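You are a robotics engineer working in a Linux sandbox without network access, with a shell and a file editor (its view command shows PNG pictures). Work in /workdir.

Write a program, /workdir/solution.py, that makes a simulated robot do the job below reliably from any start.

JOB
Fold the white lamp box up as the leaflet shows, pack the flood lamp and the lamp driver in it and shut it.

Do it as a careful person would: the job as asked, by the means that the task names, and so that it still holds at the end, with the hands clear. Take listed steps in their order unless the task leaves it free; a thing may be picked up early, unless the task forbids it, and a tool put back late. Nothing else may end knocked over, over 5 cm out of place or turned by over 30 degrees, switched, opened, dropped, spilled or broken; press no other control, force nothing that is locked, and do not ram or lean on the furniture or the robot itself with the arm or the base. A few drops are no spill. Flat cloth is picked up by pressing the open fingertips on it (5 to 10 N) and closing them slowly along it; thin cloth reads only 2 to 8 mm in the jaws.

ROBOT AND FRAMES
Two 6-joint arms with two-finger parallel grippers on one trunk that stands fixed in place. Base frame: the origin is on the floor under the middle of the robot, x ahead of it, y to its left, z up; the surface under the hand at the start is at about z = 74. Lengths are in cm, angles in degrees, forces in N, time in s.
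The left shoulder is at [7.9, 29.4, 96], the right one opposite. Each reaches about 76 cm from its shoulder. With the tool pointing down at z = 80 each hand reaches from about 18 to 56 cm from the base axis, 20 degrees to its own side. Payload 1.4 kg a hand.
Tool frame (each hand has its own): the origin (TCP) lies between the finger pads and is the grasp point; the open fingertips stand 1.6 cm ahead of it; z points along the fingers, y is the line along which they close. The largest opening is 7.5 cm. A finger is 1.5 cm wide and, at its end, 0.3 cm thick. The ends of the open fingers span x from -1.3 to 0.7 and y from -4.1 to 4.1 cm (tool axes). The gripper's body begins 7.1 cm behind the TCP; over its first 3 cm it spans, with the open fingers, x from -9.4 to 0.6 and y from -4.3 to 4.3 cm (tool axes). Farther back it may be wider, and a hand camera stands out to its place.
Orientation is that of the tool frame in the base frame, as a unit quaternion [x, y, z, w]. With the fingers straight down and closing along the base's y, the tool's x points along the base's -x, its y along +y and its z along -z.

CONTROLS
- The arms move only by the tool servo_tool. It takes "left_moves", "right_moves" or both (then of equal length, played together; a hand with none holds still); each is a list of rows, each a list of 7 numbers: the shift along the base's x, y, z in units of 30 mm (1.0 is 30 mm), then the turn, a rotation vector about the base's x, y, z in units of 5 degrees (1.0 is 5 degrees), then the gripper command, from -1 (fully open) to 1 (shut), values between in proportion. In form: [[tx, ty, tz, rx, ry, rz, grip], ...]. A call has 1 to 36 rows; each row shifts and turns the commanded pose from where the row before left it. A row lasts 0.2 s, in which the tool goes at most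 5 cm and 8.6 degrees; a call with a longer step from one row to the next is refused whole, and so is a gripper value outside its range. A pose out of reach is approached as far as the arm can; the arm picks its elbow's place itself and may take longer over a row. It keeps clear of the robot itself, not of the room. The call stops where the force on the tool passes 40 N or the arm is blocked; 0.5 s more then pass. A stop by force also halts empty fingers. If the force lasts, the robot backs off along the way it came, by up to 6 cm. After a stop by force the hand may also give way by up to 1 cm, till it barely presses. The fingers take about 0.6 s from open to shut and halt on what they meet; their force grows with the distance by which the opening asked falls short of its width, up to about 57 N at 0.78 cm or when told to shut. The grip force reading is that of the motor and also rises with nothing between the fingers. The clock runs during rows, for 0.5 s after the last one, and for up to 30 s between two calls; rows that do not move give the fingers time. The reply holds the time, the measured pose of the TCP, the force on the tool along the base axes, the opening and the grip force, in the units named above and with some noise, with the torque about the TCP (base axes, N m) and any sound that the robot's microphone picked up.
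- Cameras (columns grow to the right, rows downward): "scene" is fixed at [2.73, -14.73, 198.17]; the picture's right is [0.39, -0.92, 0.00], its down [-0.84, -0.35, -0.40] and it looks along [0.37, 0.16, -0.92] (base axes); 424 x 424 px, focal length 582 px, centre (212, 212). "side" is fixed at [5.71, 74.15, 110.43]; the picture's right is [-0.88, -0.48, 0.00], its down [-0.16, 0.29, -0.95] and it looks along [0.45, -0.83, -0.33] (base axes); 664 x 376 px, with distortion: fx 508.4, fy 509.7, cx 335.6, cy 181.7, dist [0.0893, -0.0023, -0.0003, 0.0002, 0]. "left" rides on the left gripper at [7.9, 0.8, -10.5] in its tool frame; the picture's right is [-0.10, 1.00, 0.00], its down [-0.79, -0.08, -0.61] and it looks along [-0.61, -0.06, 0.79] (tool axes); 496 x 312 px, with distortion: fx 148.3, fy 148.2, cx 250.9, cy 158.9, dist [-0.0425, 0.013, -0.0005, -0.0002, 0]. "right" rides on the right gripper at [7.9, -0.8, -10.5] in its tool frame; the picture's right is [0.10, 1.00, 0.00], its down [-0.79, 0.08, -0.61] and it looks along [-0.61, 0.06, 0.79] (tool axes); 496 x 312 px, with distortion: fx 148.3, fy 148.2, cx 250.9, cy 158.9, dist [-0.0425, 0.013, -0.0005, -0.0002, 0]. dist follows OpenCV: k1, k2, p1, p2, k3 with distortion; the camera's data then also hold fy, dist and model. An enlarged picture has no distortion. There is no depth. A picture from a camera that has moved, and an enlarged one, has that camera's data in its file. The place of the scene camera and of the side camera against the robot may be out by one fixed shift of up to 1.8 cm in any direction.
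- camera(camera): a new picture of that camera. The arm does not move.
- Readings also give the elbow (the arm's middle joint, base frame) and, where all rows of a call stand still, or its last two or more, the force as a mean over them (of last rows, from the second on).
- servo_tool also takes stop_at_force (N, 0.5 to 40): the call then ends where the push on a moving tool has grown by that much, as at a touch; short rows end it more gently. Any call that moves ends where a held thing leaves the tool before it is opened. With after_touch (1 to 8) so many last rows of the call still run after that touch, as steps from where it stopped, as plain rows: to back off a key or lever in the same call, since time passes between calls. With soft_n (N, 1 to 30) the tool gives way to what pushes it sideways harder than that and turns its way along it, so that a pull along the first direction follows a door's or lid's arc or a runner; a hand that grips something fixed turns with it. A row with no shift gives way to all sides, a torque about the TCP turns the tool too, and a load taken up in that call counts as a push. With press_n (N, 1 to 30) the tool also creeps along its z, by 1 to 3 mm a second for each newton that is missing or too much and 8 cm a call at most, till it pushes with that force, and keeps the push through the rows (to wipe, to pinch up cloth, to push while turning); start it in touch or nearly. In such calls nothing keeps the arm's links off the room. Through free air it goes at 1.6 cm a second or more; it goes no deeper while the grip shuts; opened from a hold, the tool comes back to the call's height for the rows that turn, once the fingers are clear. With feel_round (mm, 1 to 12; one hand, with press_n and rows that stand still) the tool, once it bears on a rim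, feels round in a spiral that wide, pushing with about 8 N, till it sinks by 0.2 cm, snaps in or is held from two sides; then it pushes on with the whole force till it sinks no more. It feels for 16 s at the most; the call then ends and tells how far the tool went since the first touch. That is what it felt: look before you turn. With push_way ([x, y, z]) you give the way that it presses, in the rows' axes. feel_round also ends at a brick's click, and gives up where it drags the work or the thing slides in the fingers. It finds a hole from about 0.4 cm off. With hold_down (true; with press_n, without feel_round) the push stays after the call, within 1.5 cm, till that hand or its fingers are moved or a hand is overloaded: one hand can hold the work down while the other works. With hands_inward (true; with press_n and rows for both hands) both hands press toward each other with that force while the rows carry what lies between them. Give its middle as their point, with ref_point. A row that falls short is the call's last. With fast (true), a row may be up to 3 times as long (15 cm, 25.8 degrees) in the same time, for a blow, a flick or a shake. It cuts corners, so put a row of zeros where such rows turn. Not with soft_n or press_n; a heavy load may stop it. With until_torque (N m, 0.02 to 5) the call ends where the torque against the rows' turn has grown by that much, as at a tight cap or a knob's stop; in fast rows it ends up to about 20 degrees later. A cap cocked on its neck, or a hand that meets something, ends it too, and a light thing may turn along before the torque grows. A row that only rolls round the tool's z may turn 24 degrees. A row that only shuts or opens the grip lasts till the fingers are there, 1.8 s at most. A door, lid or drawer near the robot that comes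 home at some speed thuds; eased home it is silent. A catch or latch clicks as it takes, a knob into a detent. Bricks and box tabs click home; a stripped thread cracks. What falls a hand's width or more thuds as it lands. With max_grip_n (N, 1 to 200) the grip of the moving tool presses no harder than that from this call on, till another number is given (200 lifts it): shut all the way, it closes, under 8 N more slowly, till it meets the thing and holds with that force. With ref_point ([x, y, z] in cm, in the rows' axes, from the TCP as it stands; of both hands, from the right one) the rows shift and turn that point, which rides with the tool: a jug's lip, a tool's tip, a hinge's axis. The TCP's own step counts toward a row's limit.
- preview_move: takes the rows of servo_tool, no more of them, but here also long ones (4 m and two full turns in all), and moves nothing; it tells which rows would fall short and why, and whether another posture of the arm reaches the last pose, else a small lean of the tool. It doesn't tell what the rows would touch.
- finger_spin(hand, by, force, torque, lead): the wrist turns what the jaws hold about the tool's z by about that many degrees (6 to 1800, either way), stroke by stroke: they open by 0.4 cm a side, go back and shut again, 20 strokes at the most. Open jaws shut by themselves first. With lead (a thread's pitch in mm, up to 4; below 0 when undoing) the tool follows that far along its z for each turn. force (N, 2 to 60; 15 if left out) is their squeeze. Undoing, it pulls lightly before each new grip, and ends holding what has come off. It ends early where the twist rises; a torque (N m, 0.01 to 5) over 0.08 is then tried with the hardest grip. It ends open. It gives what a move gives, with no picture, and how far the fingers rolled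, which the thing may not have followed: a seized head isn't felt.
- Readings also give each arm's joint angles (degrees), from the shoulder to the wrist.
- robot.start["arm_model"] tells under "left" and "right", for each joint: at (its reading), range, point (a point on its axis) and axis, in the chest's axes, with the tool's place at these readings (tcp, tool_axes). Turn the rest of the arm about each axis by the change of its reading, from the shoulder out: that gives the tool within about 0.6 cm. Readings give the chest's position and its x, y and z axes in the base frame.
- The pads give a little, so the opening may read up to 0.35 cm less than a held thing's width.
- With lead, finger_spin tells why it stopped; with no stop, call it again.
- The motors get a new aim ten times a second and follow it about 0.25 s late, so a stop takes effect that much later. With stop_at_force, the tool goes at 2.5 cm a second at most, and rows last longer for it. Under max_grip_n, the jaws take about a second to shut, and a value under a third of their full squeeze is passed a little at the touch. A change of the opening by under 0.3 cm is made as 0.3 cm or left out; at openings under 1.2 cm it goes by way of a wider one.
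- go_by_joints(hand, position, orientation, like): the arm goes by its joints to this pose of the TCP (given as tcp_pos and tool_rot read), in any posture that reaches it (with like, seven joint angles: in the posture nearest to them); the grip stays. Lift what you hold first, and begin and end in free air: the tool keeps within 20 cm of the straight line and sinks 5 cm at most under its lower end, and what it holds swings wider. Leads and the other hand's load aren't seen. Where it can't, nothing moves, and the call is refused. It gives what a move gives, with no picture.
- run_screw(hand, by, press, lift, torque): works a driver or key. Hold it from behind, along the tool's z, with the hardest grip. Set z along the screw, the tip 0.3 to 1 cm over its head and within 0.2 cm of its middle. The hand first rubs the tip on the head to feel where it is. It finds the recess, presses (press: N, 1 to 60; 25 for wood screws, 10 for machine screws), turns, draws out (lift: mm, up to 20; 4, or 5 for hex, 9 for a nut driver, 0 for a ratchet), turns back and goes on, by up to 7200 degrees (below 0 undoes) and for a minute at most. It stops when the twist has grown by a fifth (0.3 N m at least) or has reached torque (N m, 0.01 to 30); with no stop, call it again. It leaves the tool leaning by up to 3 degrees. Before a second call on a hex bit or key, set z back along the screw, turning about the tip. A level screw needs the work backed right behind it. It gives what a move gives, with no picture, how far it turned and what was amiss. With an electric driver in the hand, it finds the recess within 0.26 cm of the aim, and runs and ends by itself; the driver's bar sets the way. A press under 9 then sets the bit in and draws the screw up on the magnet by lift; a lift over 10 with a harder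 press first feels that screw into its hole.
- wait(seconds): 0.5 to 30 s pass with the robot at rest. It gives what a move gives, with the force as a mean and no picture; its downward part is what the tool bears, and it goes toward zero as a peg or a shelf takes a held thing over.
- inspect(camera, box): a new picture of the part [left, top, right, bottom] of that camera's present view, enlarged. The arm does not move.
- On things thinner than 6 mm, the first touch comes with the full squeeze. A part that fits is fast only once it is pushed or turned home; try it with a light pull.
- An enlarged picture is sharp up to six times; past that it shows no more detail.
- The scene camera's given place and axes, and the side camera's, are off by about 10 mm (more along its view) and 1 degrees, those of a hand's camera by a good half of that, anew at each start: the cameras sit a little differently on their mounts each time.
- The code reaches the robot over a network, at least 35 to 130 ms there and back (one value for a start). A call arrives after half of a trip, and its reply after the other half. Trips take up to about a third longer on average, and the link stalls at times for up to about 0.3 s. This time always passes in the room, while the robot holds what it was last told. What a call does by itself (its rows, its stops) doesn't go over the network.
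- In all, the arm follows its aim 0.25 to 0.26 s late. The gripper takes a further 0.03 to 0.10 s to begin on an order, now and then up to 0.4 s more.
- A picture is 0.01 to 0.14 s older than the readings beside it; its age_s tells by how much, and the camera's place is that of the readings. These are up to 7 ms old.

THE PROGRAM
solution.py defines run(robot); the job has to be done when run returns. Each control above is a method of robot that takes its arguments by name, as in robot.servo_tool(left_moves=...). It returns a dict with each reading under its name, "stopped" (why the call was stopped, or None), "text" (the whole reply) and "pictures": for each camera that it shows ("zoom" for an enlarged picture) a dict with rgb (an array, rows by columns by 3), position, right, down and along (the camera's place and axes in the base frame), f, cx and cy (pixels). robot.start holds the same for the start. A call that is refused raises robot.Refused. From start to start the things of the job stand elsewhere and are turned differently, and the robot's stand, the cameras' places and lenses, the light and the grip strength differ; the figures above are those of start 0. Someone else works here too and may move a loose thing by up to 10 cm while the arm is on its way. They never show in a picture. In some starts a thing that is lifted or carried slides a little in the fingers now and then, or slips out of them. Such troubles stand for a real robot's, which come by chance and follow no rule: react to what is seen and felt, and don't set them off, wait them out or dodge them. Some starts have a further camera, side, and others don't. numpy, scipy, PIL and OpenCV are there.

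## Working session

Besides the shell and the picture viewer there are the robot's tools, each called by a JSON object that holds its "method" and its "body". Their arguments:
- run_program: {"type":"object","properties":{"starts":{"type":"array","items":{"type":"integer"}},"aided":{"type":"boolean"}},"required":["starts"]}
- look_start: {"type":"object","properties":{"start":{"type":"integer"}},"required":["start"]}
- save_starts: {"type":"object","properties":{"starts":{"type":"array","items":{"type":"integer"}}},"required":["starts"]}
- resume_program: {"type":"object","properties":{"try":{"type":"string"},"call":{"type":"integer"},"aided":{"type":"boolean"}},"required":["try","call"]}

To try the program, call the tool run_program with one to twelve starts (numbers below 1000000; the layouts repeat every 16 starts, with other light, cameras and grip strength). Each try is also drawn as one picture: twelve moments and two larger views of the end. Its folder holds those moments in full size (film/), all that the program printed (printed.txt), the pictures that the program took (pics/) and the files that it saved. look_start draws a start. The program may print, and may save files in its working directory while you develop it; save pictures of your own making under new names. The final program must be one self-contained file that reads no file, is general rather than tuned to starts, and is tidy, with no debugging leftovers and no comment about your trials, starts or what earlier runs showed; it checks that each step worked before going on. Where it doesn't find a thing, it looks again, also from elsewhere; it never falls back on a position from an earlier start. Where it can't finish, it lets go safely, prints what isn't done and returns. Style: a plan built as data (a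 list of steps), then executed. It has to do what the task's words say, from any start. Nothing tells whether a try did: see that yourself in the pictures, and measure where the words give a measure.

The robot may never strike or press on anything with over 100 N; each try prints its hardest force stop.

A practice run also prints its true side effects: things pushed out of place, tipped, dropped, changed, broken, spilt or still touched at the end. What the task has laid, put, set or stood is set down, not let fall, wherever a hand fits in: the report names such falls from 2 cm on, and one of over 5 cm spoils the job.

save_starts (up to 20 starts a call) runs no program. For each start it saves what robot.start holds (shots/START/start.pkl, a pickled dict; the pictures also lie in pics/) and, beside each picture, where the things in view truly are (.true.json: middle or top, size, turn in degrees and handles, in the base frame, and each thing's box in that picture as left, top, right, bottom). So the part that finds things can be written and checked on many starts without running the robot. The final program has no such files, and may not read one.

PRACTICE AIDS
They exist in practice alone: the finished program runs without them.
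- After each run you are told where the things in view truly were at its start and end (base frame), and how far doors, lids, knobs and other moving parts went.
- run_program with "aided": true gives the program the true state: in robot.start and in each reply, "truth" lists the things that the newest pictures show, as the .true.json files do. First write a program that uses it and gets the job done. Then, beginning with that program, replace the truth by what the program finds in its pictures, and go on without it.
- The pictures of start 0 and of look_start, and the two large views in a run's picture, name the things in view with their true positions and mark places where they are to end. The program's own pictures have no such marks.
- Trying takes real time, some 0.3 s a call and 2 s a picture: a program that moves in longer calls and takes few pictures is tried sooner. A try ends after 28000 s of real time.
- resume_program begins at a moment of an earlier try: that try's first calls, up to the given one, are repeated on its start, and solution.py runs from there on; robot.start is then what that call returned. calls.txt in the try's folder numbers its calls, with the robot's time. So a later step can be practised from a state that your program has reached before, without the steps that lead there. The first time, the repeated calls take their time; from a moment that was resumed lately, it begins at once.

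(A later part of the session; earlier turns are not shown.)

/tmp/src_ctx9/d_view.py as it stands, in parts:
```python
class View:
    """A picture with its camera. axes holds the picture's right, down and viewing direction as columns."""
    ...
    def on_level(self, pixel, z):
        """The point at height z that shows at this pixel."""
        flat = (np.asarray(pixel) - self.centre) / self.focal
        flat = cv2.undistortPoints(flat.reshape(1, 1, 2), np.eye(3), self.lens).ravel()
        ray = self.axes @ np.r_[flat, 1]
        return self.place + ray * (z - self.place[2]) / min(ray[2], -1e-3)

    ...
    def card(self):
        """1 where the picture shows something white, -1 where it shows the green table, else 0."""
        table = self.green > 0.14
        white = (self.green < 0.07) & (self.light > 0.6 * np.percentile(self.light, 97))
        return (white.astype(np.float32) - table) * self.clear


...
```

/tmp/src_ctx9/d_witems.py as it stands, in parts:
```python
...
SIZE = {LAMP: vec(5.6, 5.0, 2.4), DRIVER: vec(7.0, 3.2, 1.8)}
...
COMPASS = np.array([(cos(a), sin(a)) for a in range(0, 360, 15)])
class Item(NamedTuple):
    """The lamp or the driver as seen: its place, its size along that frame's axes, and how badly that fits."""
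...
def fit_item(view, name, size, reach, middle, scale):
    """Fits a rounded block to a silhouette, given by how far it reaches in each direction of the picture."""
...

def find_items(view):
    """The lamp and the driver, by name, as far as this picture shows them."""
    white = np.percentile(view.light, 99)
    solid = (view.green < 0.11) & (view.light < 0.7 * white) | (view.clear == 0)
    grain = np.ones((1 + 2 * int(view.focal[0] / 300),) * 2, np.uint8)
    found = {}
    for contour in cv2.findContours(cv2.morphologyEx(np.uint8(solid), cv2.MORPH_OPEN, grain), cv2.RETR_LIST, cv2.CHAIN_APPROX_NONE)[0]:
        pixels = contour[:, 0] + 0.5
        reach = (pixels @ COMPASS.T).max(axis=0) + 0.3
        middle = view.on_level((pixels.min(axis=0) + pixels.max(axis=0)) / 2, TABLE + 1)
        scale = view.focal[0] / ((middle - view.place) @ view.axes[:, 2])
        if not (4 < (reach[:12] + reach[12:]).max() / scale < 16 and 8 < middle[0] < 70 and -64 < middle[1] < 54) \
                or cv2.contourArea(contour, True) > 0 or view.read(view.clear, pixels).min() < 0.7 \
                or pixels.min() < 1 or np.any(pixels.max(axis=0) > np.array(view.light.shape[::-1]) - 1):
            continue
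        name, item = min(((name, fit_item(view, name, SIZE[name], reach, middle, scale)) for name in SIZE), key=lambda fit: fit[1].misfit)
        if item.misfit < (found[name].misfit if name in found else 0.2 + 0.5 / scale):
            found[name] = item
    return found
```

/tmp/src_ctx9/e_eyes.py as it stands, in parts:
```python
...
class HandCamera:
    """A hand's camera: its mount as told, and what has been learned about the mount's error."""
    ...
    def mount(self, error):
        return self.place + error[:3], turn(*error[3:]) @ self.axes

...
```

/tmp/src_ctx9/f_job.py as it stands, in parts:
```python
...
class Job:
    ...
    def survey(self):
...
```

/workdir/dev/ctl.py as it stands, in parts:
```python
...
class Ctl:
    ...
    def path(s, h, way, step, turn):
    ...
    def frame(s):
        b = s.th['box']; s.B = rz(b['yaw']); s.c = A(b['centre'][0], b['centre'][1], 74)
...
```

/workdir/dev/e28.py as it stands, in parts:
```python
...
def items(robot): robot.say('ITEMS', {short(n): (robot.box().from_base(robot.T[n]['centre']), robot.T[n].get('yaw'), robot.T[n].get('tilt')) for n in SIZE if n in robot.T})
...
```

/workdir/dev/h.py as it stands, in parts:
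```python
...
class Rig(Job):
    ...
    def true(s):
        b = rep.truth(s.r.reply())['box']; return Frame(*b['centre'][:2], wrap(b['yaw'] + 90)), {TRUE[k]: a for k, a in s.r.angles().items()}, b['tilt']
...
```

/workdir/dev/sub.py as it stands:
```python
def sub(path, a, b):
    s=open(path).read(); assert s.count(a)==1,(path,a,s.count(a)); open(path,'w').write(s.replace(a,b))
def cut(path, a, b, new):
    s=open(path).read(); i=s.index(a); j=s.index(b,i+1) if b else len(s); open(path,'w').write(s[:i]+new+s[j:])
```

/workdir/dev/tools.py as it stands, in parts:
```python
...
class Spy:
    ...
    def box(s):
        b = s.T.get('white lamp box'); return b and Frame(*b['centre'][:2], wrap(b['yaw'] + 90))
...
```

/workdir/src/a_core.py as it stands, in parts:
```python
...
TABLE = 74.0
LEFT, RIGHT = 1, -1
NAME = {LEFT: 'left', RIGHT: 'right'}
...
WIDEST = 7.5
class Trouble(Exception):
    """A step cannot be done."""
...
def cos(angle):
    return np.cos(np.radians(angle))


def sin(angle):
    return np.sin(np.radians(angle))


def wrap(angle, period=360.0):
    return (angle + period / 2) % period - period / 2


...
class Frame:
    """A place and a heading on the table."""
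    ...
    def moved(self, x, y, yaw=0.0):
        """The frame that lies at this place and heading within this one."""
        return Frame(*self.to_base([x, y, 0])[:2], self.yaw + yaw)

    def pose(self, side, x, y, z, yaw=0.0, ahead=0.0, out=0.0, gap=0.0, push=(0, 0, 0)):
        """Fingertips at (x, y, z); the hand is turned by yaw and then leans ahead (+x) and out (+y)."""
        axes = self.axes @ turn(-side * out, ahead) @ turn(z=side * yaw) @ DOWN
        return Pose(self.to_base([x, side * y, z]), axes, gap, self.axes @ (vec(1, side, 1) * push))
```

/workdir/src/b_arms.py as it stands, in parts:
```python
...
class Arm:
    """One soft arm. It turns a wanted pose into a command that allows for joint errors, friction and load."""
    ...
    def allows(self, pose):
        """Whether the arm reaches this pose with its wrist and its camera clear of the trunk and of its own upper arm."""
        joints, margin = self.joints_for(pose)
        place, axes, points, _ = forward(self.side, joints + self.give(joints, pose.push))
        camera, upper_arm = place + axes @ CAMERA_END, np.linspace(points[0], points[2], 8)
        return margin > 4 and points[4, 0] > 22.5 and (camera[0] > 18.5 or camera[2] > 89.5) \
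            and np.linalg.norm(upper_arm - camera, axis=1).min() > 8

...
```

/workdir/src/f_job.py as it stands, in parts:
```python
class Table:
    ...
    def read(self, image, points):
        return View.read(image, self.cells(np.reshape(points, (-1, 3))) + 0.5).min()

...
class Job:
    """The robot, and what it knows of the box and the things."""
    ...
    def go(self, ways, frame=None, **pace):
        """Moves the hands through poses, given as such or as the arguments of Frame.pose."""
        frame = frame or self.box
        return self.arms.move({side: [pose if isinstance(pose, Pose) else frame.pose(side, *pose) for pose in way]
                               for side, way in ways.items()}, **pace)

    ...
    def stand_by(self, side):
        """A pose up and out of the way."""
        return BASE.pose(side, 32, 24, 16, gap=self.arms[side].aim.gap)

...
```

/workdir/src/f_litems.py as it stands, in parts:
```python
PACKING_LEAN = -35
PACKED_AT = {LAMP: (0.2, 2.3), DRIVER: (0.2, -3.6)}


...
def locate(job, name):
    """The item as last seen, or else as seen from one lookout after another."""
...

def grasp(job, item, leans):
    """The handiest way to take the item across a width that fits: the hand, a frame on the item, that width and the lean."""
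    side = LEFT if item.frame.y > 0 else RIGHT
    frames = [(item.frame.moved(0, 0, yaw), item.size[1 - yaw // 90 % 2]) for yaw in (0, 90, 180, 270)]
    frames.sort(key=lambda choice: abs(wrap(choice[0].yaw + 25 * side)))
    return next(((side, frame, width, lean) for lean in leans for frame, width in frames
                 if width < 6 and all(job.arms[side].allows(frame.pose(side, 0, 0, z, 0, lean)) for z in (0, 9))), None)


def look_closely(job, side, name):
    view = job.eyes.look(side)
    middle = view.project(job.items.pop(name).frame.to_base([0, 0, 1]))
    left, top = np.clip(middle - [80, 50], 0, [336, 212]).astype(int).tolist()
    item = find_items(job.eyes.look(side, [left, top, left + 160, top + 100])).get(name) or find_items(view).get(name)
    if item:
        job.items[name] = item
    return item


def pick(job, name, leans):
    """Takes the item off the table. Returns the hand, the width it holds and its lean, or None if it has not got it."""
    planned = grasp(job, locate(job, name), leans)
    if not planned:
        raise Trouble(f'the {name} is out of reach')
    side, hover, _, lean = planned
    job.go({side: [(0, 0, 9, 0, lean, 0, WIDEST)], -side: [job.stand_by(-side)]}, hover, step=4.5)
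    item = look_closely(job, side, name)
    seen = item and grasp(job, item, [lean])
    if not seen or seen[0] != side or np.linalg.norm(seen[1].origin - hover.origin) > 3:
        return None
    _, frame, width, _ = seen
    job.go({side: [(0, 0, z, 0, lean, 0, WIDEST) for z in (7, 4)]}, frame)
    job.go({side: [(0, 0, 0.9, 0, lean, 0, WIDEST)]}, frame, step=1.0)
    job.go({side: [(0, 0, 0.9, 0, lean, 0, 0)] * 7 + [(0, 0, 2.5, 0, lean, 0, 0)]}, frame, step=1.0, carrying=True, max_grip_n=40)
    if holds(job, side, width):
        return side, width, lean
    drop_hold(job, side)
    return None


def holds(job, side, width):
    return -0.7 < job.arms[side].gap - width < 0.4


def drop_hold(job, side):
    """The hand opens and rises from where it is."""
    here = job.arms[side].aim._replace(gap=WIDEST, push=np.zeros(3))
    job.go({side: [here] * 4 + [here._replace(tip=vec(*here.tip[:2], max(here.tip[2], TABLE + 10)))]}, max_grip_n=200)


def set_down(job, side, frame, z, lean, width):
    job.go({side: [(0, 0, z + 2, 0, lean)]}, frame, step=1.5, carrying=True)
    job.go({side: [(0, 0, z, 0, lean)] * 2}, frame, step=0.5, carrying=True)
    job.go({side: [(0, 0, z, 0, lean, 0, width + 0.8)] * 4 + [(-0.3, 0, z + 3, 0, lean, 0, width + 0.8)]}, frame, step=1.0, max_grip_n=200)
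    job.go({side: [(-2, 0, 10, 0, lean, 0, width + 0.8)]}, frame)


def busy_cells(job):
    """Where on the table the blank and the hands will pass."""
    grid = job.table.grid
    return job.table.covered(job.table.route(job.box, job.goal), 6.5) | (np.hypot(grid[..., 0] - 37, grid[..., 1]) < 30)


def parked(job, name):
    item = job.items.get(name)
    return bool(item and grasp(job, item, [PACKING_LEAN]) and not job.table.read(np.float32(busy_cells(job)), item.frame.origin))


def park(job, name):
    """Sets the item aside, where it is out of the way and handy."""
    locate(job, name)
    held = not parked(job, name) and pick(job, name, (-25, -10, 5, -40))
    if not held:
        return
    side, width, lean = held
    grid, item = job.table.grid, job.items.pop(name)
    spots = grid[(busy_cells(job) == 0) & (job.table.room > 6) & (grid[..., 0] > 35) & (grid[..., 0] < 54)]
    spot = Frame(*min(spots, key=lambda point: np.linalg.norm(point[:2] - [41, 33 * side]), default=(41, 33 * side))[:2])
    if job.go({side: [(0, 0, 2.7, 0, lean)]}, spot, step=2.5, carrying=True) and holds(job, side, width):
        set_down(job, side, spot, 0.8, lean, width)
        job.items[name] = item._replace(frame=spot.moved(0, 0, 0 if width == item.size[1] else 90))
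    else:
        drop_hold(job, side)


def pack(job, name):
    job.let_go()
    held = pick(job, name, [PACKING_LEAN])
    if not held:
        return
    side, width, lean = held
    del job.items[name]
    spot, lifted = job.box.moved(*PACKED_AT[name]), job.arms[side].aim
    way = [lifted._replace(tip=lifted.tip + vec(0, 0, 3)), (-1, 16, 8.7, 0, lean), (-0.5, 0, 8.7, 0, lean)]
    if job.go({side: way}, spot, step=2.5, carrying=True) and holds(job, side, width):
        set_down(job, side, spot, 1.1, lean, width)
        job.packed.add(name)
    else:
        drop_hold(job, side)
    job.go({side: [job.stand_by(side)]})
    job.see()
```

```bash
cd /workdir && ls runs/045_start10/pics | head -60 | tr '\n' ' '; echo; cat runs/045_start10/pics/003_right.json 2>/dev/null | head -c 700; echo; cat dev/mont.py; ls dev; cat dev/rp.py
```

```text
000_left.json 000_left.png 000_right.json 000_right.png 000_scene.json 000_scene.png 000_side.json 000_side.png 002_left.json 002_left.png 003_right.json 003_right.png 005_left.json 005_left.png 006_right.json 006_right.png 009_left.json 009_left.png 010_right.json 010_right.png 012_left.json 012_left.png 013_right.json 013_right.png 015_left.json 015_left.png 017_right.json 017_right.png 020_left.json 020_left.png 021_right.json 021_right.png 025_left.json 025_left.png 026_right.json 026_right.png 029_left.json 029_left.png 030_right.json 030_right.png 034_left.json 034_left.png 035_right.json 035_right.png 
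{"position": [23.26, -18.84, 105.14], "right": [-0.1049, 0.9915, 0.0774], "down": [0.7336, 0.0246, 0.6792], "along": [0.6715, 0.128, -0.7299], "f": 148.3, "cx": 250.9, "cy": 158.9, "fy": 148.2, "dist": [-0.0425, 0.013, -0.0005, -0.0002, 0], "model": "radial", "age_s": 0.023}
import sys
from PIL import Image, ImageDraw
import numpy as np
def mont(files, out, cols=3, scale=1.0, gain=1.0):
    ims=[Image.open(f).convert('RGB') for f in files]
    ims=[i.resize((int(i.width*scale),int(i.height*scale)),Image.LANCZOS) for i in ims]
    w=max(i.width for i in ims); h=max(i.height for i in ims)
    M=Image.new('RGB',(w*cols,h*((len(ims)+cols-1)//cols)))
    for k,i in enumerate(ims):
        if gain!=1: i=Image.fromarray((255*(np.asarray(i)/255.)**(1/gain)).astype(np.uint8))
        ImageDraw.Draw(i).text((3,3),files[k].split('/')[-1][:-4],fill=(255,255,0))
        M.paste(i,(k%cols*w,k//cols*h))
    M.save(out)
if __name__=='__main__':
    mont(sys.argv[4:],'/workdir/pics/m.png',int(sys.argv[1]),float(sys.argv[2]),float(sys.argv[3]))
base.py
build.py
clr.py
ctl.py
e1.py
e10.py
e11.py
e12.py
e13.py
e14.py
e15.py
e16.py
e17.py
e18.py
e19.py
e2.py
e20.py
e21.py
e22.py
e23.py
e24.py
e25.py
e26.py
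e27.py
e28.py
e29.py
e3.py
e30.py
e31.py
e4.py
e5.py
e6.py
e7.py
e8.py
e9.py
h.py
kin.py
lg.py
mont.py
pnp.py
rep.py
rp.py
sub.py
tools.py
top.py
vw.py
"""python dev/rp.py FIRST LAST [case ...] : the plan in the replica"""
exec(open('/workdir/dev/h.py').read())
import mujoco, traceback
L, R = 1, -1
def put_items(g):
    b = g.true()[0]
    for n in SIZE:
        g.r.d.joint(n).qpos[:] = [*(b.to_base([*PACKED_AT[n], .25 + SIZE[n][2] / 2]) / 100), cos(b.yaw / 2), 0, 0, sin(b.yaw / 2)]; g.packed.add(n)
def make(P, first, v=0, side=1):
    if first < 9: return Rig(v, yaw=88 * side, x=35, y=-4 * side, **{**FAR, **P})
    A = {'front': 87, 'back': 89, 'tuck': 4, 'left front ear': -12, 'left back ear': -17, 'right front ear': -12, 'right back ear': -16}
    return Rig(v, yaw=1, x=40.6, y=0, angles=A, **{**FAR, **P})
def drive(g, first, last, out):
    for k, step in list(enumerate(make_plan()))[first:last]:
        if 'pack' in step.title: put_items(g); continue
        def action(job, step=step):
            if g.v: print('DO', k, step.title)
            out.append(str(k)); step.action(job)
        try: carry_out(g, step._replace(action=action))
        except Trouble as t: out.append(f'FAILED {step.title} {t}'); return False
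    return True
def trial(a):
    P, first, last, side = a; g = make(P, first, side=side); out = []; drive(g, first, last, out)
    return ' '.join(out) + f' | {g.r.d.time:.0f}s ' + g.state() + ' ' + str([t for t in g.limits if 'LIM' in t][:1])
if __name__ == '__main__':
    first, last = int(sys.argv[1]), int(sys.argv[2]); cases = [int(c) for c in sys.argv[3:]] or range(len(VAR2))
    for c, r in zip(cases, many(trial, [(VAR2[c], first, last, 1 if c % 2 == 0 else -1) for c in cases])): print(c, r)
```

```bash
cd /workdir && python dev/mont.py 3 1 1.3 runs/045_start10/pics/{003_right,006_right,010_right}.png runs/045_start13/pics/{003_right,006_right,030_right}.png
```

```text
(no output)
```

View /workdir/pics/m.png

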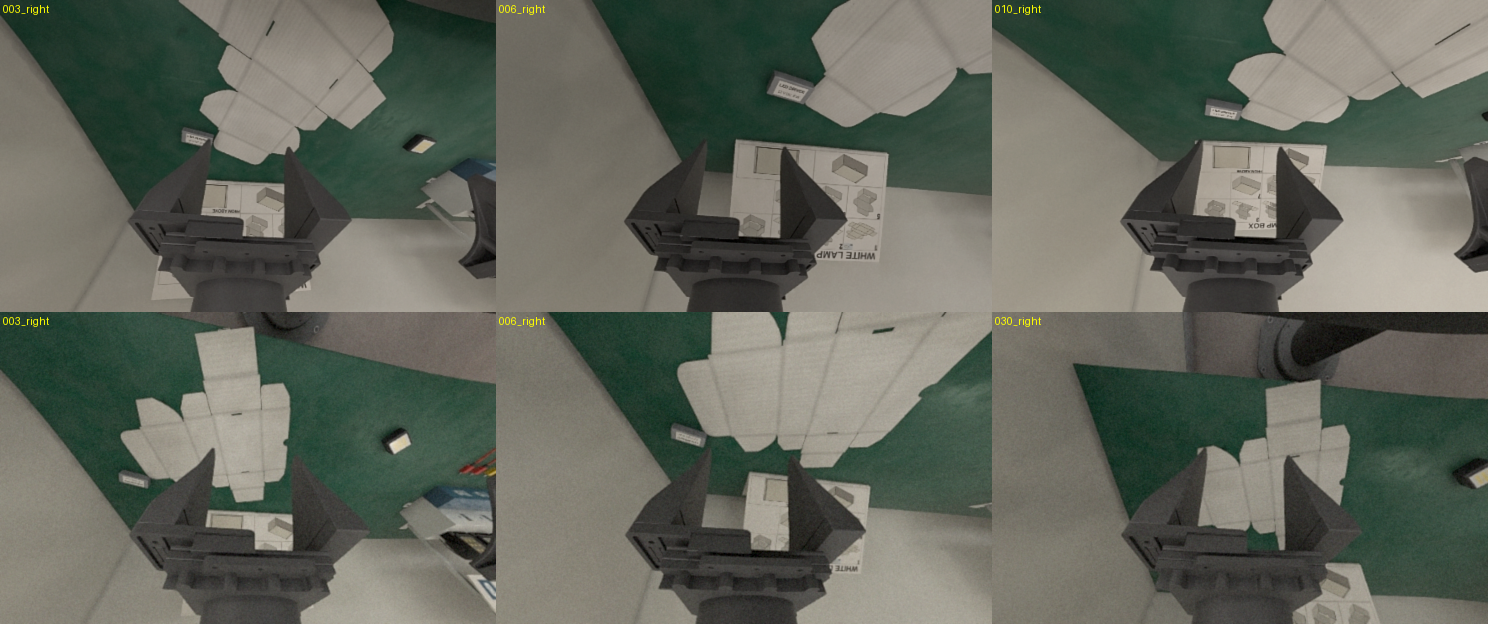

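```bash
cd /workdir && cat dev/base.py | head -40; cat > /tmp/i1.py <<'EOF'
import glob, json, sys, pickle
for f in sorted(glob.glob('/workdir/src/*.py')): exec(open(f).read())
def load(path):
    d = json.load(open(path[:-4] + '.json')); d['rgb'] = cv2.imread(path)[..., ::-1]; return View(d)
ims = []
for p in ['045_start10/pics/006_right', '045_start10/pics/010_right', '045_start13/pics/003_right', '045_start13/pics/006_right']:
    view = load('/workdir/runs/' + p + '.png')
    white = np.percentile(view.light, 99)
    solid = (view.green < 0.11) & (view.light < 0.7 * white)
    print(p, white, {n: (i.frame.x, i.frame.y, i.misfit) for n, i in find_items(view).items()})
    ims.append(np.vstack([view.rgb[50:220, 100:350, ::-1], np.dstack([solid[50:220, 100:350] * 255] * 3)]))
cv2.imwrite('/workdir/pics/m.png', cv2.resize(np.hstack(ims).astype(np.uint8), None, fx=1.6, fy=1.6))
EOF
python /tmp/i1.py
```

```text
import numpy as np, cv2, pickle
from scipy.spatial.transform import Rotation as Rot
np.set_printoptions(precision=2, suppress=True, linewidth=200)
def A(*v): return np.array(v, float)
def rz(a): return Rot.from_euler('z', a, degrees=True).as_matrix()
def ry(a): return Rot.from_euler('y', a, degrees=True).as_matrix()
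def rx(a): return Rot.from_euler('x', a, degrees=True).as_matrix()
DOWN = np.diag([-1., 1., -1.])
def pose(r, h): return np.array(r[h + '_tcp_pos'], float), Rot.from_quat(r[h + '_tool_rot']).as_matrix()
def show(r, tag=''):
    s = f"{tag} t={r['clock']} "
    for h in ('left', 'right'):
        p, R = pose(r, h)
        s += f"| {h[0]} {p} rv{Rot.from_matrix(R @ DOWN.T).as_rotvec(degrees=True)} F{np.array(r[h+'_wrist_force'])} g{r[h+'_finger_gap']},{r[h+'_finger_force']} "
    print(s, r['stopped'] or '')
def rows(p0, R0, p1, R1, g, step=3.0, turn=7.0):
    d = p1 - p0; w = Rot.from_matrix(R1 @ R0.T).as_rotvec(degrees=True)
    n = int(max(1, np.ceil(np.linalg.norm(d) / step), np.ceil(np.linalg.norm(w) / turn)))
    return [[*map(float, d / n / 3), *map(float, w / n / 5), float(g)]] * n
def truth(r):
    return {t['name'].replace('white lamp box ', '').replace('white lamp ', ''): t for t in r.get('truth', [])}
045_start10/pics/006_right 146.0 {}
045_start10/pics/010_right 180.0 {}
045_start13/pics/003_right 160.0 {'flood lamp': (39.435863746623916, 25.476102140124652, 0.18337170266942526)}
045_start13/pics/006_right 155.0 {}
```

View /workdir/pics/m.png

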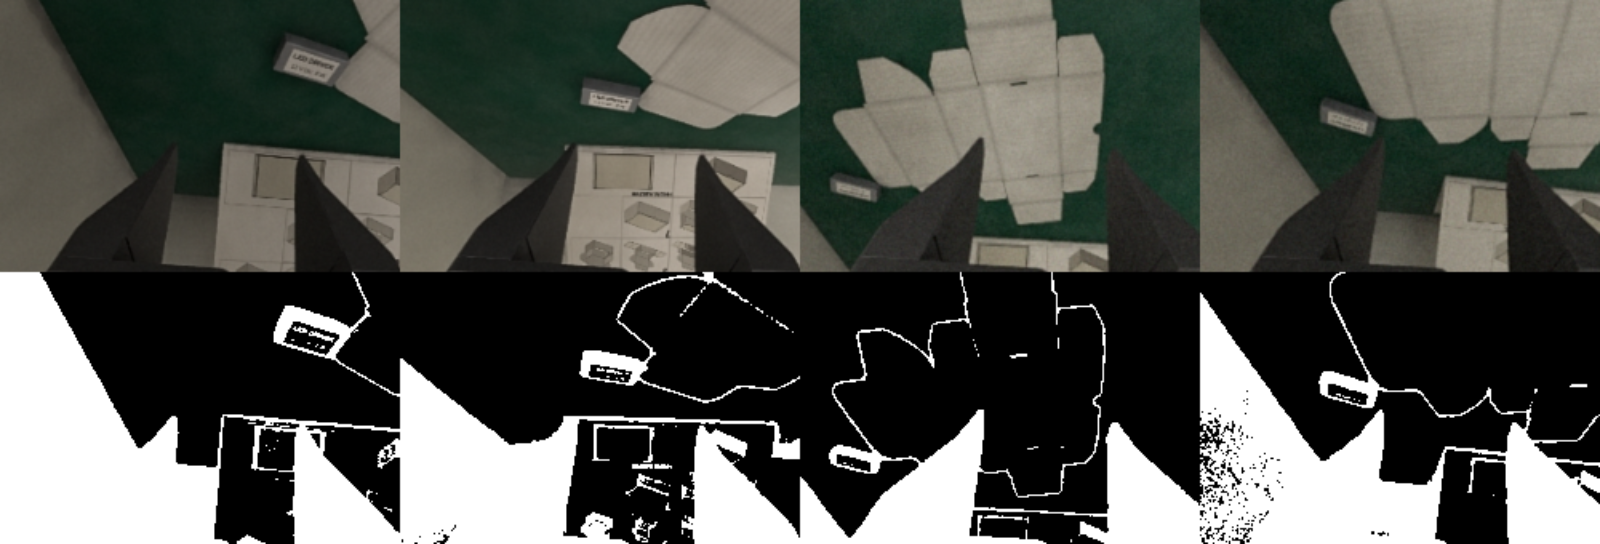

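```bash
cd /workdir && cat > /tmp/p.py <<'EOF'
exec(open('dev/sub.py').read())
cut('src/d_witems.py', 'def find_items', '', '''def spot_of(view, pixel):
    """The point just above the table that shows at this pixel, and the pixels to a cm there."""
    middle = view.on_level(pixel, TABLE + 1)
    return middle, view.focal[0] / ((middle - view.place) @ view.axes[:, 2])


def solid_things(view):
    """What is neither table nor card."""
    bright = (view.green < 0.11) & (view.light > 0.6 * np.percentile(view.light, 99))
    _, labels, stats, middles = cv2.connectedComponentsWithStats(np.uint8(bright), connectivity=4)
    large = [k for k in np.flatnonzero(stats[1:, 4] > 30) + 1 if stats[k, 4] > 30 * spot_of(view, middles[k])[1] ** 2]
    grain = np.ones((1 + 2 * int(1 + view.focal[0] / 300),) * 2, np.uint8)
    solid = (view.green < 0.11) & (cv2.dilate(np.uint8(np.isin(labels, large)), grain) == 0)
    return cv2.morphologyEx(np.uint8(solid), cv2.MORPH_OPEN, grain) | (view.clear == 0)


def find_items(view):
    """The lamp and the driver, by name, as far as this picture shows them."""
    found = {}
    for contour in cv2.findContours(solid_things(view), cv2.RETR_LIST, cv2.CHAIN_APPROX_NONE)[0]:
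        pixels = contour[:, 0] + 0.5
        reach = (pixels @ COMPASS.T).max(axis=0) + 0.3
        middle, scale = spot_of(view, (pixels.min(axis=0) + pixels.max(axis=0)) / 2)
        if not (4 < (reach[:12] + reach[12:]).max() / scale < 16 and 8 < middle[0] < 70 and -64 < middle[1] < 54) \\
                or cv2.contourArea(contour, True) > 0 or view.read(view.clear, pixels).min() < 0.7 \\
                or pixels.min() < 1 or np.any(pixels.max(axis=0) > np.array(view.light.shape[::-1]) - 1):
            continue
        name, item = min(((name, fit_item(view, name, SIZE[name], reach, middle, scale)) for name in SIZE), key=lambda fit: fit[1].misfit)
        if item.misfit < (found[name].misfit if name in found else 0.2 + 0.5 / scale):
            found[name] = item
    return found
''')
EOF
python /tmp/p.py; ls runs/045_start1 | head -30 | tr '\n' ' '; cat runs/045_start10/calls.txt | head -20; python - <<'EOF'
import pickle
d=pickle.load(open('/workdir/shots/0/start.pkl','rb')); print(d.keys())
EOF
```

```text
calls.txt cp_117.pkl cp_165.pkl cp_204.pkl cp_233.pkl cp_261.pkl cp_40.pkl cp_86.pkl film film.png joints.pkl log.txt pics printed.txt solution.py v_044_left.pkl v_045_right.pkl v_050_left.pkl v_051_right.pkl v_056_left.pkl v_057_right.pkl v_062_left.pkl v_063_right.pkl v_068_left.pkl v_069_right.pkl v_079_left.pkl v_080_right.pkl v_085_left.pkl v_086_right.pkl v_090_left.pkl 1 1.1 s servo_tool
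2 1.2 s camera
3 1.3 s camera
4 3.7 s servo_tool
5 3.8 s camera
6 3.8 s camera
7 5.8 s servo_tool
8 5.9 s camera
9 6.0 s camera
10 8.0 s servo_tool
11 8.1 s camera
12 8.2 s camera
13 10.8 s servo_tool
14 10.8 s camera
15 10.9 s camera
16 14.3 s servo_tool
17 15.3 s servo_tool
18 15.4 s camera
19 15.5 s camera
20 16.8 s servo_tool
dict_keys(['stopped', 'text', 'clock', 'left_tcp_pos', 'left_tool_rot', 'left_wrist_force', 'left_ft_torque', 'left_finger_gap', 'left_finger_force', 'left_joint angles', 'left_elbow', 'right_tcp_pos', 'right_tool_rot', 'right_wrist_force', 'right_ft_torque', 'right_finger_gap', 'right_finger_force', 'right_joint angles', 'right_elbow', 'chest position', 'chest axes', 'pictures', 'arm_model'])
```

```bash
cd /workdir && cat > dev/replay.py <<'EOF'
"""the survey on the pictures of a run"""
import glob, json, sys, pickle, re as _re, time
for f in sorted(glob.glob('/workdir/src/*.py')): exec(open(f).read())
np.set_printoptions(precision=2, suppress=True, linewidth=200)
def picture(path):
    d = json.load(open(path[:-4] + '.json')); d['rgb'] = cv2.imread(path)[..., ::-1]; return d
class Replay:
    Refused = RuntimeError
    def __init__(s, run):
        s.n = int(run.split('start')[1]); s.start = pickle.load(open(f'/workdir/shots/{s.n % 16}/start.pkl', 'rb'))
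        s.q = {n: sorted(glob.glob(f'/workdir/runs/{run}/pics/*_{n}.png'))[1:] for n in NAME.values()}; s.mount = {}
        for side, n in NAME.items():
            arm = Arm(side, s.start); c = HandCamera(arm, s.start['pictures'][n]); s.mount[n] = c.place, c.axes
        t = json.load(open(f'/workdir/shots/{s.n % 16}/pics/000_scene.true.json')); s.T = {x['name']: x for x in (t['things'] if isinstance(t, dict) else t)}
    def servo_tool(s, **k):
        r = dict(s.start, text='', stopped=None)
        for n in NAME.values():
            v = View(picture(s.q[n][0])); axes = v.axes @ s.mount[n][1].T
            r[n + '_tcp_pos'], r[n + '_tool_rot'] = v.place - axes @ s.mount[n][0], Rotation.from_matrix(axes).as_quat()
        return r
    def camera(s, camera): return {'pictures': {camera: picture(s.q[camera].pop(0))}}
if __name__ == '__main__':
    for run in sys.argv[1:]:
        r = Replay(run); job = Job(r); seen = []
        def note(job, views, old=note_items): seen.extend(find_items(v) for v in views); old(job, views)
        keep, note_items = note_items, note; t = time.process_time(); survey(job); note_items = keep
        print(run, f'{time.process_time() - t:.1f}s', np.array([job.box.x, job.box.y]), r.T.get('white lamp box', {}).get('centre'))
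        for n in SIZE: print('  ', n, r.T.get(n, {}).get('centre'), [f'{i.frame.x:.1f},{i.frame.y:.1f},{i.frame.yaw % 180:.0f}:{i.misfit:.2f}' for i in (s[n] for s in seen if n in s)])
        pickle.dump(dict(box=(job.box.x, job.box.y, job.box.yaw), items={n: (i.frame.x, i.frame.y, i.frame.yaw) for n, i in job.items.items()}), open(f'/tmp/survey_{r.n}.pkl', 'wb'))
EOF
python dev/replay.py 045_start{1,2,4,5,7,10,13,14}
```

```text
045_start1 2.1s [ 43.46 -12.52] [42.6, -12.1, 74.1]
   flood lamp [54.2, 28.6, 75.2] ['55.8,29.1,73:0.30', '55.9,27.8,171:0.30', '56.3,28.7,179:0.14', '55.8,28.6,175:0.23', '56.2,29.5,169:0.14']
   lamp driver [54.9, -35.1, 74.9] ['55.3,-34.8,121:0.22', '55.6,-35.7,120:0.06', '55.8,-35.5,118:0.07']
045_start2 1.6s [36.79 -2.08] [36.3, -2.1, 74.1]
   flood lamp [41.8, 35.8, 75.2] ['43.3,35.6,144:0.22', '42.6,36.7,48:0.27', '42.7,36.0,141:0.12']
   lamp driver [49.4, -25.0, 74.9] ['50.6,-26.6,8:0.14', '69.4,-1.1,180:0.29', '49.9,-25.1,13:0.10', '49.9,-23.9,11:0.08', '49.9,-25.1,11:0.05', '49.7,-25.4,13:0.15']
045_start4 1.7s [48.6  -4.32] [48.8, -4.7, 74.1]
   flood lamp [42.3, 21.8, 75.2] ['42.6,22.9,53:0.25', '42.3,22.3,56:0.24', '41.6,21.9,56:0.17', '42.1,22.5,54:0.13']
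   lamp driver [29.7, -39.1, 74.9] ['29.9,-38.4,111:0.06', '69.6,-6.7,170:0.27', '28.8,-37.5,110:0.22']
045_start5 2.0s [ 38.61 -17.04] [37.8, -17.8, 74.1]
   flood lamp [41.4, 29.4, 75.2] ['41.0,30.5,84:0.26', '40.9,31.2,79:0.22', '41.0,30.4,82:0.19']
   lamp driver [54.8, -50.3, 74.9] ['56.4,-48.5,77:0.09', '56.4,-49.1,78:0.05', '56.7,-49.4,46:0.33']
045_start7 1.9s [42.93  8.57] [43.9, 7.1, 74.1]
   flood lamp [33.9, 31.2, 75.2] ['32.7,32.3,160:0.22', '32.2,32.1,156:0.21']
   lamp driver [35.1, -21.2, 74.9] ['34.8,-20.2,156:0.09', '35.0,-20.1,154:0.11', '70.4,-0.8,179:0.34', '34.7,-19.8,156:0.04']
045_start10 1.8s [24.42 -7.41] [24.9, -7.2, 74.1]
   flood lamp [37.7, 33.8, 75.2] ['37.9,33.6,85:0.17', '37.9,33.9,82:0.23', '37.5,33.8,84:0.08', '37.8,33.9,91:0.14']
   lamp driver [44.5, -26.8, 74.9] ['43.1,-26.7,80:0.13', '44.0,-27.3,81:0.12', '44.4,-27.4,77:0.13', '44.2,-27.1,81:0.04', '44.1,-27.3,79:0.14', '43.2,-27.6,74:0.15', '43.6,-27.2,80:0.06']
045_start13 1.9s [ 42.2 -16.8] [43.1, -17.1, 74.1]
   flood lamp [36.1, 21.7, 75.2] ['35.4,21.5,57:0.22', '35.3,22.5,56:0.19', '35.5,22.3,59:0.14']
   lamp driver [56.2, -45.1, 74.9] ['54.7,-46.4,67:0.28', '54.7,-44.4,77:0.08', '55.4,-44.9,75:0.09']
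045_start14 2.6s [36.65 -0.26] [36.7, -0.6, 74.1]
   flood lamp [47.8, 21.9, 75.2] ['47.0,22.7,68:0.26', '47.6,22.7,69:0.17', '47.5,22.1,159:0.15', '47.2,22.6,69:0.20']
   lamp driver [35.5, -28.2, 74.9] ['36.2,-27.1,161:0.12', '36.0,-27.7,167:0.07', '35.9,-27.7,168:0.07']
```

```bash
cd /workdir && cat > /tmp/p.py <<'EOF'
exec(open('dev/sub.py').read())
sub('src/d_witems.py', '8 < middle[0] < 70', '8 < middle[0] < 65')
cut('src/f_litems.py', 'def grasp', 'def look_closely', '''def grasp(job, item, leans):
    """The handiest way to take the item across a width that fits: the hand, a frame on the item and the hand's posture."""
    side = LEFT if item.frame.y > 0 else RIGHT
    frames = [item.frame.moved(0, 0, yaw) for yaw in (0, 90, 180, 270) if item.size[1 - yaw // 90 % 2] < 6]
    frames.sort(key=lambda frame: abs(wrap(frame.yaw + 25 * side)))
    return next(((side, frame, (0, *lean)) for lean in leans for frame in frames
                 if all(job.arms[side].allows(frame.pose(side, 0, 0, z, 0, *lean)) for z in (0, 9))), None)


''')
cut('src/f_litems.py', 'def pick', 'def drop_hold', '''def pick(job, name, leans):
    """Takes the item off the table. Returns the hand and its lean ahead, or None if it has not got it."""
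    planned = grasp(job, locate(job, name), leans)
    if not planned:
        raise Trouble(f'the {name} is out of reach')
    side, hover, posture = planned
    job.go({side: [(0, 0, 9, *posture, WIDEST)], -side: [job.stand_by(-side)]}, hover, step=4.5)
    item = look_closely(job, side, name)
    seen = item and grasp(job, item, [posture[1:]])
    if not seen or seen[0] != side or np.linalg.norm(seen[1].origin - hover.origin) > 3:
        return None
    frame, opening = seen[1], min(SIZE[name][1] + 2.5, WIDEST)
    low = 0.9 + abs(sin(posture[2]))
    job.go({side: [(0, 0, z, *posture, opening) for z in (7, 4)]}, frame)
    job.go({side: [(0, 0, low, *posture, opening)]}, frame, step=1.0)
    job.go({side: [(0, 0, low, *posture)] * 7 + [(0, 0, 2.7, *posture)]}, frame, step=1.0, carrying=True, max_grip_n=40)
    if holds(job, side, name):
        return side, posture[1]
    drop_hold(job, side)
    return None


def holds(job, side, name):
    return any(-0.7 < job.arms[side].gap - width < 0.4 for width in SIZE[name][:2])


''')
cut('src/f_litems.py', 'def set_down', 'def busy_cells', '''def set_down(job, side, frame, z, lean):
    opening = job.arms[side].gap + 1
    job.go({side: [(0, 0, z + 2, 0, lean)]}, frame, step=1.5, carrying=True)
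    job.go({side: [(0, 0, z, 0, lean)] * 2}, frame, step=0.5, carrying=True)
    job.go({side: [(0, 0, z, 0, lean, 0, opening)] * 4 + [(-0.3, 0, z + 3, 0, lean, 0, opening)]}, frame, step=1.0, max_grip_n=200)
    job.go({side: [(-2, 0, 10, 0, lean, 0, opening)]}, frame)


''')
sub('src/f_litems.py', "grasp(job, item, [PACKING_LEAN])", "grasp(job, item, [(PACKING_LEAN, 0)])")
sub('src/f_litems.py', "pick(job, name, [PACKING_LEAN])", "pick(job, name, [(PACKING_LEAN, 0)])")
sub('src/f_litems.py', "pick(job, name, (-25, -10, 5, -40))", "pick(job, name, PICKING_LEANS)")
sub('src/f_litems.py', "PACKING_LEAN = -35\n", "PACKING_LEAN = -35\nPICKING_LEANS = [(ahead, out) for out in (0, -12, 12, -22, 22) for ahead in (-25, -10, 5, -40)]\n")
sub('src/f_litems.py', """    side, width, lean = held
    grid""", """    side, lean = held
    grid""")
sub('src/f_litems.py', """and holds(job, side, width):
        set_down(job, side, spot, 0.8, lean, width)
        job.items[name] = item._replace(frame=spot.moved(0, 0, 0 if width == item.size[1] else 90))""", """and holds(job, side, name):
        set_down(job, side, spot, 0.8, lean)
        job.items[name] = item._replace(frame=spot)""")
sub('src/f_litems.py', """    side, width, lean = held
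    del""", """    side, lean = held
    del""")
sub('src/f_litems.py', """and holds(job, side, width):
        set_down(job, side, spot, 1.1, lean, width)""", """and holds(job, side, name):
        set_down(job, side, spot, 1.1, lean)""")
EOF
python /tmp/p.py; cat > /tmp/i2.py <<'EOF'
exec(open('/workdir/dev/replay.py').read().split("if __name__")[0])
rng = np.random.default_rng(0)
for s in range(16):
    start = pickle.load(open(f'/workdir/shots/{s}/start.pkl', 'rb')); T = {}
    for f in glob.glob(f'/workdir/shots/{s}/pics/000_*.true.json'):
        t = json.load(open(f)); T.update({x['name']: x for x in (t['things'] if isinstance(t, dict) else t)})
    class R: pass
    R.start = start; job = Job(R); line = f'{s}'
    for n in SIZE:
        if n not in T: continue
        c = T[n]['centre']; g = grasp(job, Item(Frame(c[0], c[1], T[n]['yaw']), SIZE[n], 0), PICKING_LEANS)
        ok = [bool(grasp(job, Item(Frame(c[0] + 7 * cos(a), c[1] + 7 * sin(a), T[n]['yaw'] + rng.normal() * 20), SIZE[n], 0), PICKING_LEANS)) for a in range(0, 360, 45)]
        line += f' | {c[:2]} {g and g[2]} {sum(ok)}'
    print(line)
EOF
python /tmp/i2.py
```

```text
0 | [42.2, 34.8] (0, -25, 0) 8 | [49.5, -24.1] (0, -25, 0) 8
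1 | [54.2, 28.6] (0, -25, 0) 8 | [54.9, -35.1] (0, -25, 0) 8
2 | [41.8, 35.8] (0, -25, 0) 8 | [49.4, -25.0] (0, -25, 0) 8
3 | [40.8, 31.5] (0, -25, 0) 8 | [44.3, -39.6] (0, -25, 0) 8
4 | [42.3, 21.8] (0, -25, 0) 8 | [29.7, -39.1] (0, -25, 0) 8
5 | [41.4, 29.4] (0, -25, 0) 8 | [54.8, -50.3] (0, -25, -12) 8
6 | [45.5, 28.2] (0, -25, 0) 8 | [42.7, -39.7] (0, -25, 0) 8
7 | [33.9, 31.2] (0, -25, 0) 8 | [35.1, -21.2] (0, -25, 0) 8
8 | [47.3, 19.3] (0, -25, 0) 8 | [44.1, -36.4] (0, -25, 0) 8
9 | [30.5, 33.3] (0, -25, 0) 8 | [45.9, -33.2] (0, -25, 0) 8
10 | [37.7, 33.8] (0, -25, 0) 8 | [44.5, -26.8] (0, -25, 0) 8
11 | [22.6, 35.9] (0, 5, 0) 6 | [29.8, -20.9] (0, -25, 0) 8
12 | [20.9, 25.4] (0, 5, 0) 7 | [24.5, -43.1] (0, 5, -12) 5
13 | [36.1, 21.7] (0, -25, 0) 8 | [56.2, -45.1] (0, -25, -12) 8
14 | [47.8, 21.9] (0, -25, 0) 8 | [35.5, -28.2] (0, -25, 0) 8
15 | [42.6, 28.4] (0, -25, 0) 8 | [55.9, -32.1] (0, -25, 0) 8
```

```bash
cd /workdir && sed -i 's/for ahead in (-25, -10, 5, -40)\]/for ahead in (-25, -10, 5, -40, 20, 35)]/' src/f_litems.py && cat dev/h.py && cat /tmp/v1.py && ls /tmp/*.py | tr '\n' ' '
```

```text
"""harness for the replica: exec the src parts, with truth-based seeing"""
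import sys, time, os, glob, copy; sys.path.insert(0, '/workdir/dev')
import rep
from rep import Robot
for p in sorted(glob.glob('/workdir/src/*.py')): exec(compile(open(p).read(), p, 'exec'))
np.set_printoptions(precision=1, suppress=True, linewidth=220)
def short(n): return ''.join(w[0] for w in n.split()) if ' ' in n else n
TRUE = {'front wall': 'front', 'back wall': 'back', 'lid': 'lid', 'tuck flap': 'tuck'}
for _n in NAME.values(): TRUE.update({f'{_n} {a}': f'{_n} {b}' for a, b in (('front ear',) * 2, ('back ear',) * 2, ('lid wing', 'wing'), ('outer wall', 'outer'), ('wall top', 'top'), ('inner wall', 'inner'))})
UNTRUE = {v: k for k, v in TRUE.items()}
class Rig(Job):
    def __init__(s, v=1, yaw=0, angles={}, noise=0, snap=0, **kw):
        s.robot = s.r = Robot(yaw=yaw - 90, angles={UNTRUE[k]: a for k, a in angles.items()}, **kw); s.arms = Arms(s.r); s.v, s.noise, s.snap = v, noise, snap; s.items = {}; s.hold = None; s.locked = set(); s.packed = set(); s.rng = np.random.default_rng(kw.get('seed', 0) + 50); s.see(); s.limits = []
    def true(s):
        b = rep.truth(s.r.reply())['box']; return Frame(*b['centre'][:2], wrap(b['yaw'] + 90)), {TRUE[k]: a for k, a in s.r.angles().items()}, b['tilt']
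    def see(s, *a, **k):
        s.box, s.angles, _ = s.true(); s.box = s.box.moved(*s.rng.normal(size=3) * s.noise * vec(1, 1, 3))
    def work_place(s): return Frame(40.5, 0, 0)
    def state(s):
        b, a, t = s.true(); return f'{b.x:.1f} {b.y:.1f} {b.yaw:.0f} t{t} ' + ' '.join(f'{short(k)}={v:.0f}' for k, v in a.items() if abs(v) > 1.5) + ' ' + ''.join(h[0].upper() for h in s.r.locked)
    def go(s, ways, frame=None, **k):
        s.r.hits = {}; ok = Job.go(s, ways, frame, **k); t = s.arms.reading['text']
        if t: s.limits.append(t)
        if s.snap: s.r.snap(str(len(s.r.frames)))
        if s.v: print(f"{len(s.r.frames) - 1}|{s.r.d.time:.0f}s", *[f"{NAME[side][0]}{s.box.from_base(s.arms[side].pose().tip)}F{s.arms[side].force.round().astype(int)}" for side in ways], s.state(), t,
              sorted({'-'.join(short(x) if x in rep.PAN else x.split('.')[0].replace('left ', 'L').replace('right ', 'R').replace('finger', 'f') for x in k) for k in s.r.hits}) if s.v > 1 else '')
        return ok
VAR = [dict(), dict(mu=1., kb=1.35), dict(my=.5, kb=1.), dict(mu=.4, my=.25), dict(fric=1.4, err=1, seed=1, noise=.25), dict(fric=.7, err=1, seed=2, noise=.25, mu=1.), dict(err=1, seed=3, imp=5, noise=.25, mut=.7), dict(err=1, seed=4, noise=.25, mu=.8)]
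def many(trial, cases):
    from multiprocessing import Pool
    with Pool(2) as p: return p.map(trial, cases, 1)
FAR = {'flood lamp': (30, 42, 0), 'lamp driver': (30, -42, 0)}
class slow:
    def __init__(s, job): s.job = job
    def __enter__(s):
        go = s.job.go
        def each(ways, frame=None, **k):
            for n in range(max(map(len, ways.values()))): ok = go({side: [w[min(n, len(w) - 1)]] for side, w in ways.items()}, frame, **k)
            return ok
        s.job.go = each
    def __exit__(s, *a): del s.job.go
VAR2 = VAR + [dict(muf=.6, my=.45), dict(muf=.7, mu=.5, err=1, seed=5, noise=.3)]
exec(open('/workdir/dev/rp.py').read().split("if __name__")[0])
c,first,last=map(int,sys.argv[1:4]); lo=int(sys.argv[4]) if len(sys.argv)>4 else first
g=make(VAR2[c],first,0,1 if c%2==0 else -1); out=[]; drive(g,first,lo,out); g.v=2; g.snap=1; g.r.VIEW=dict(az=200,el=35,at=(0,0,5),half=25)
drive(g,lo,last,out); g.r.sheet(4,16)
/tmp/a.py /tmp/c1.py /tmp/cal.py /tmp/ed.py /tmp/f.py /tmp/fit.py /tmp/g.py /tmp/i1.py /tmp/i2.py /tmp/j1.py /tmp/j2.py /tmp/j3.py /tmp/j4.py /tmp/k.py /tmp/k1.py /tmp/l1.py /tmp/l2.py /tmp/l3.py /tmp/l4.py /tmp/m1.py /tmp/m2.py /tmp/m3.py /tmp/o1.py /tmp/o2.py /tmp/o3.py /tmp/o4.py /tmp/p.py /tmp/p1.py /tmp/r1.py /tmp/r10.py /tmp/r11.py /tmp/r2.py /tmp/r3.py /tmp/r4.py /tmp/r5.py /tmp/r6.py /tmp/r7.py /tmp/r8.py /tmp/r9.py /tmp/s1.py /tmp/s2.py /tmp/t.py /tmp/t1.py /tmp/t2.py /tmp/t3.py /tmp/tab.py /tmp/v1.py 
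```

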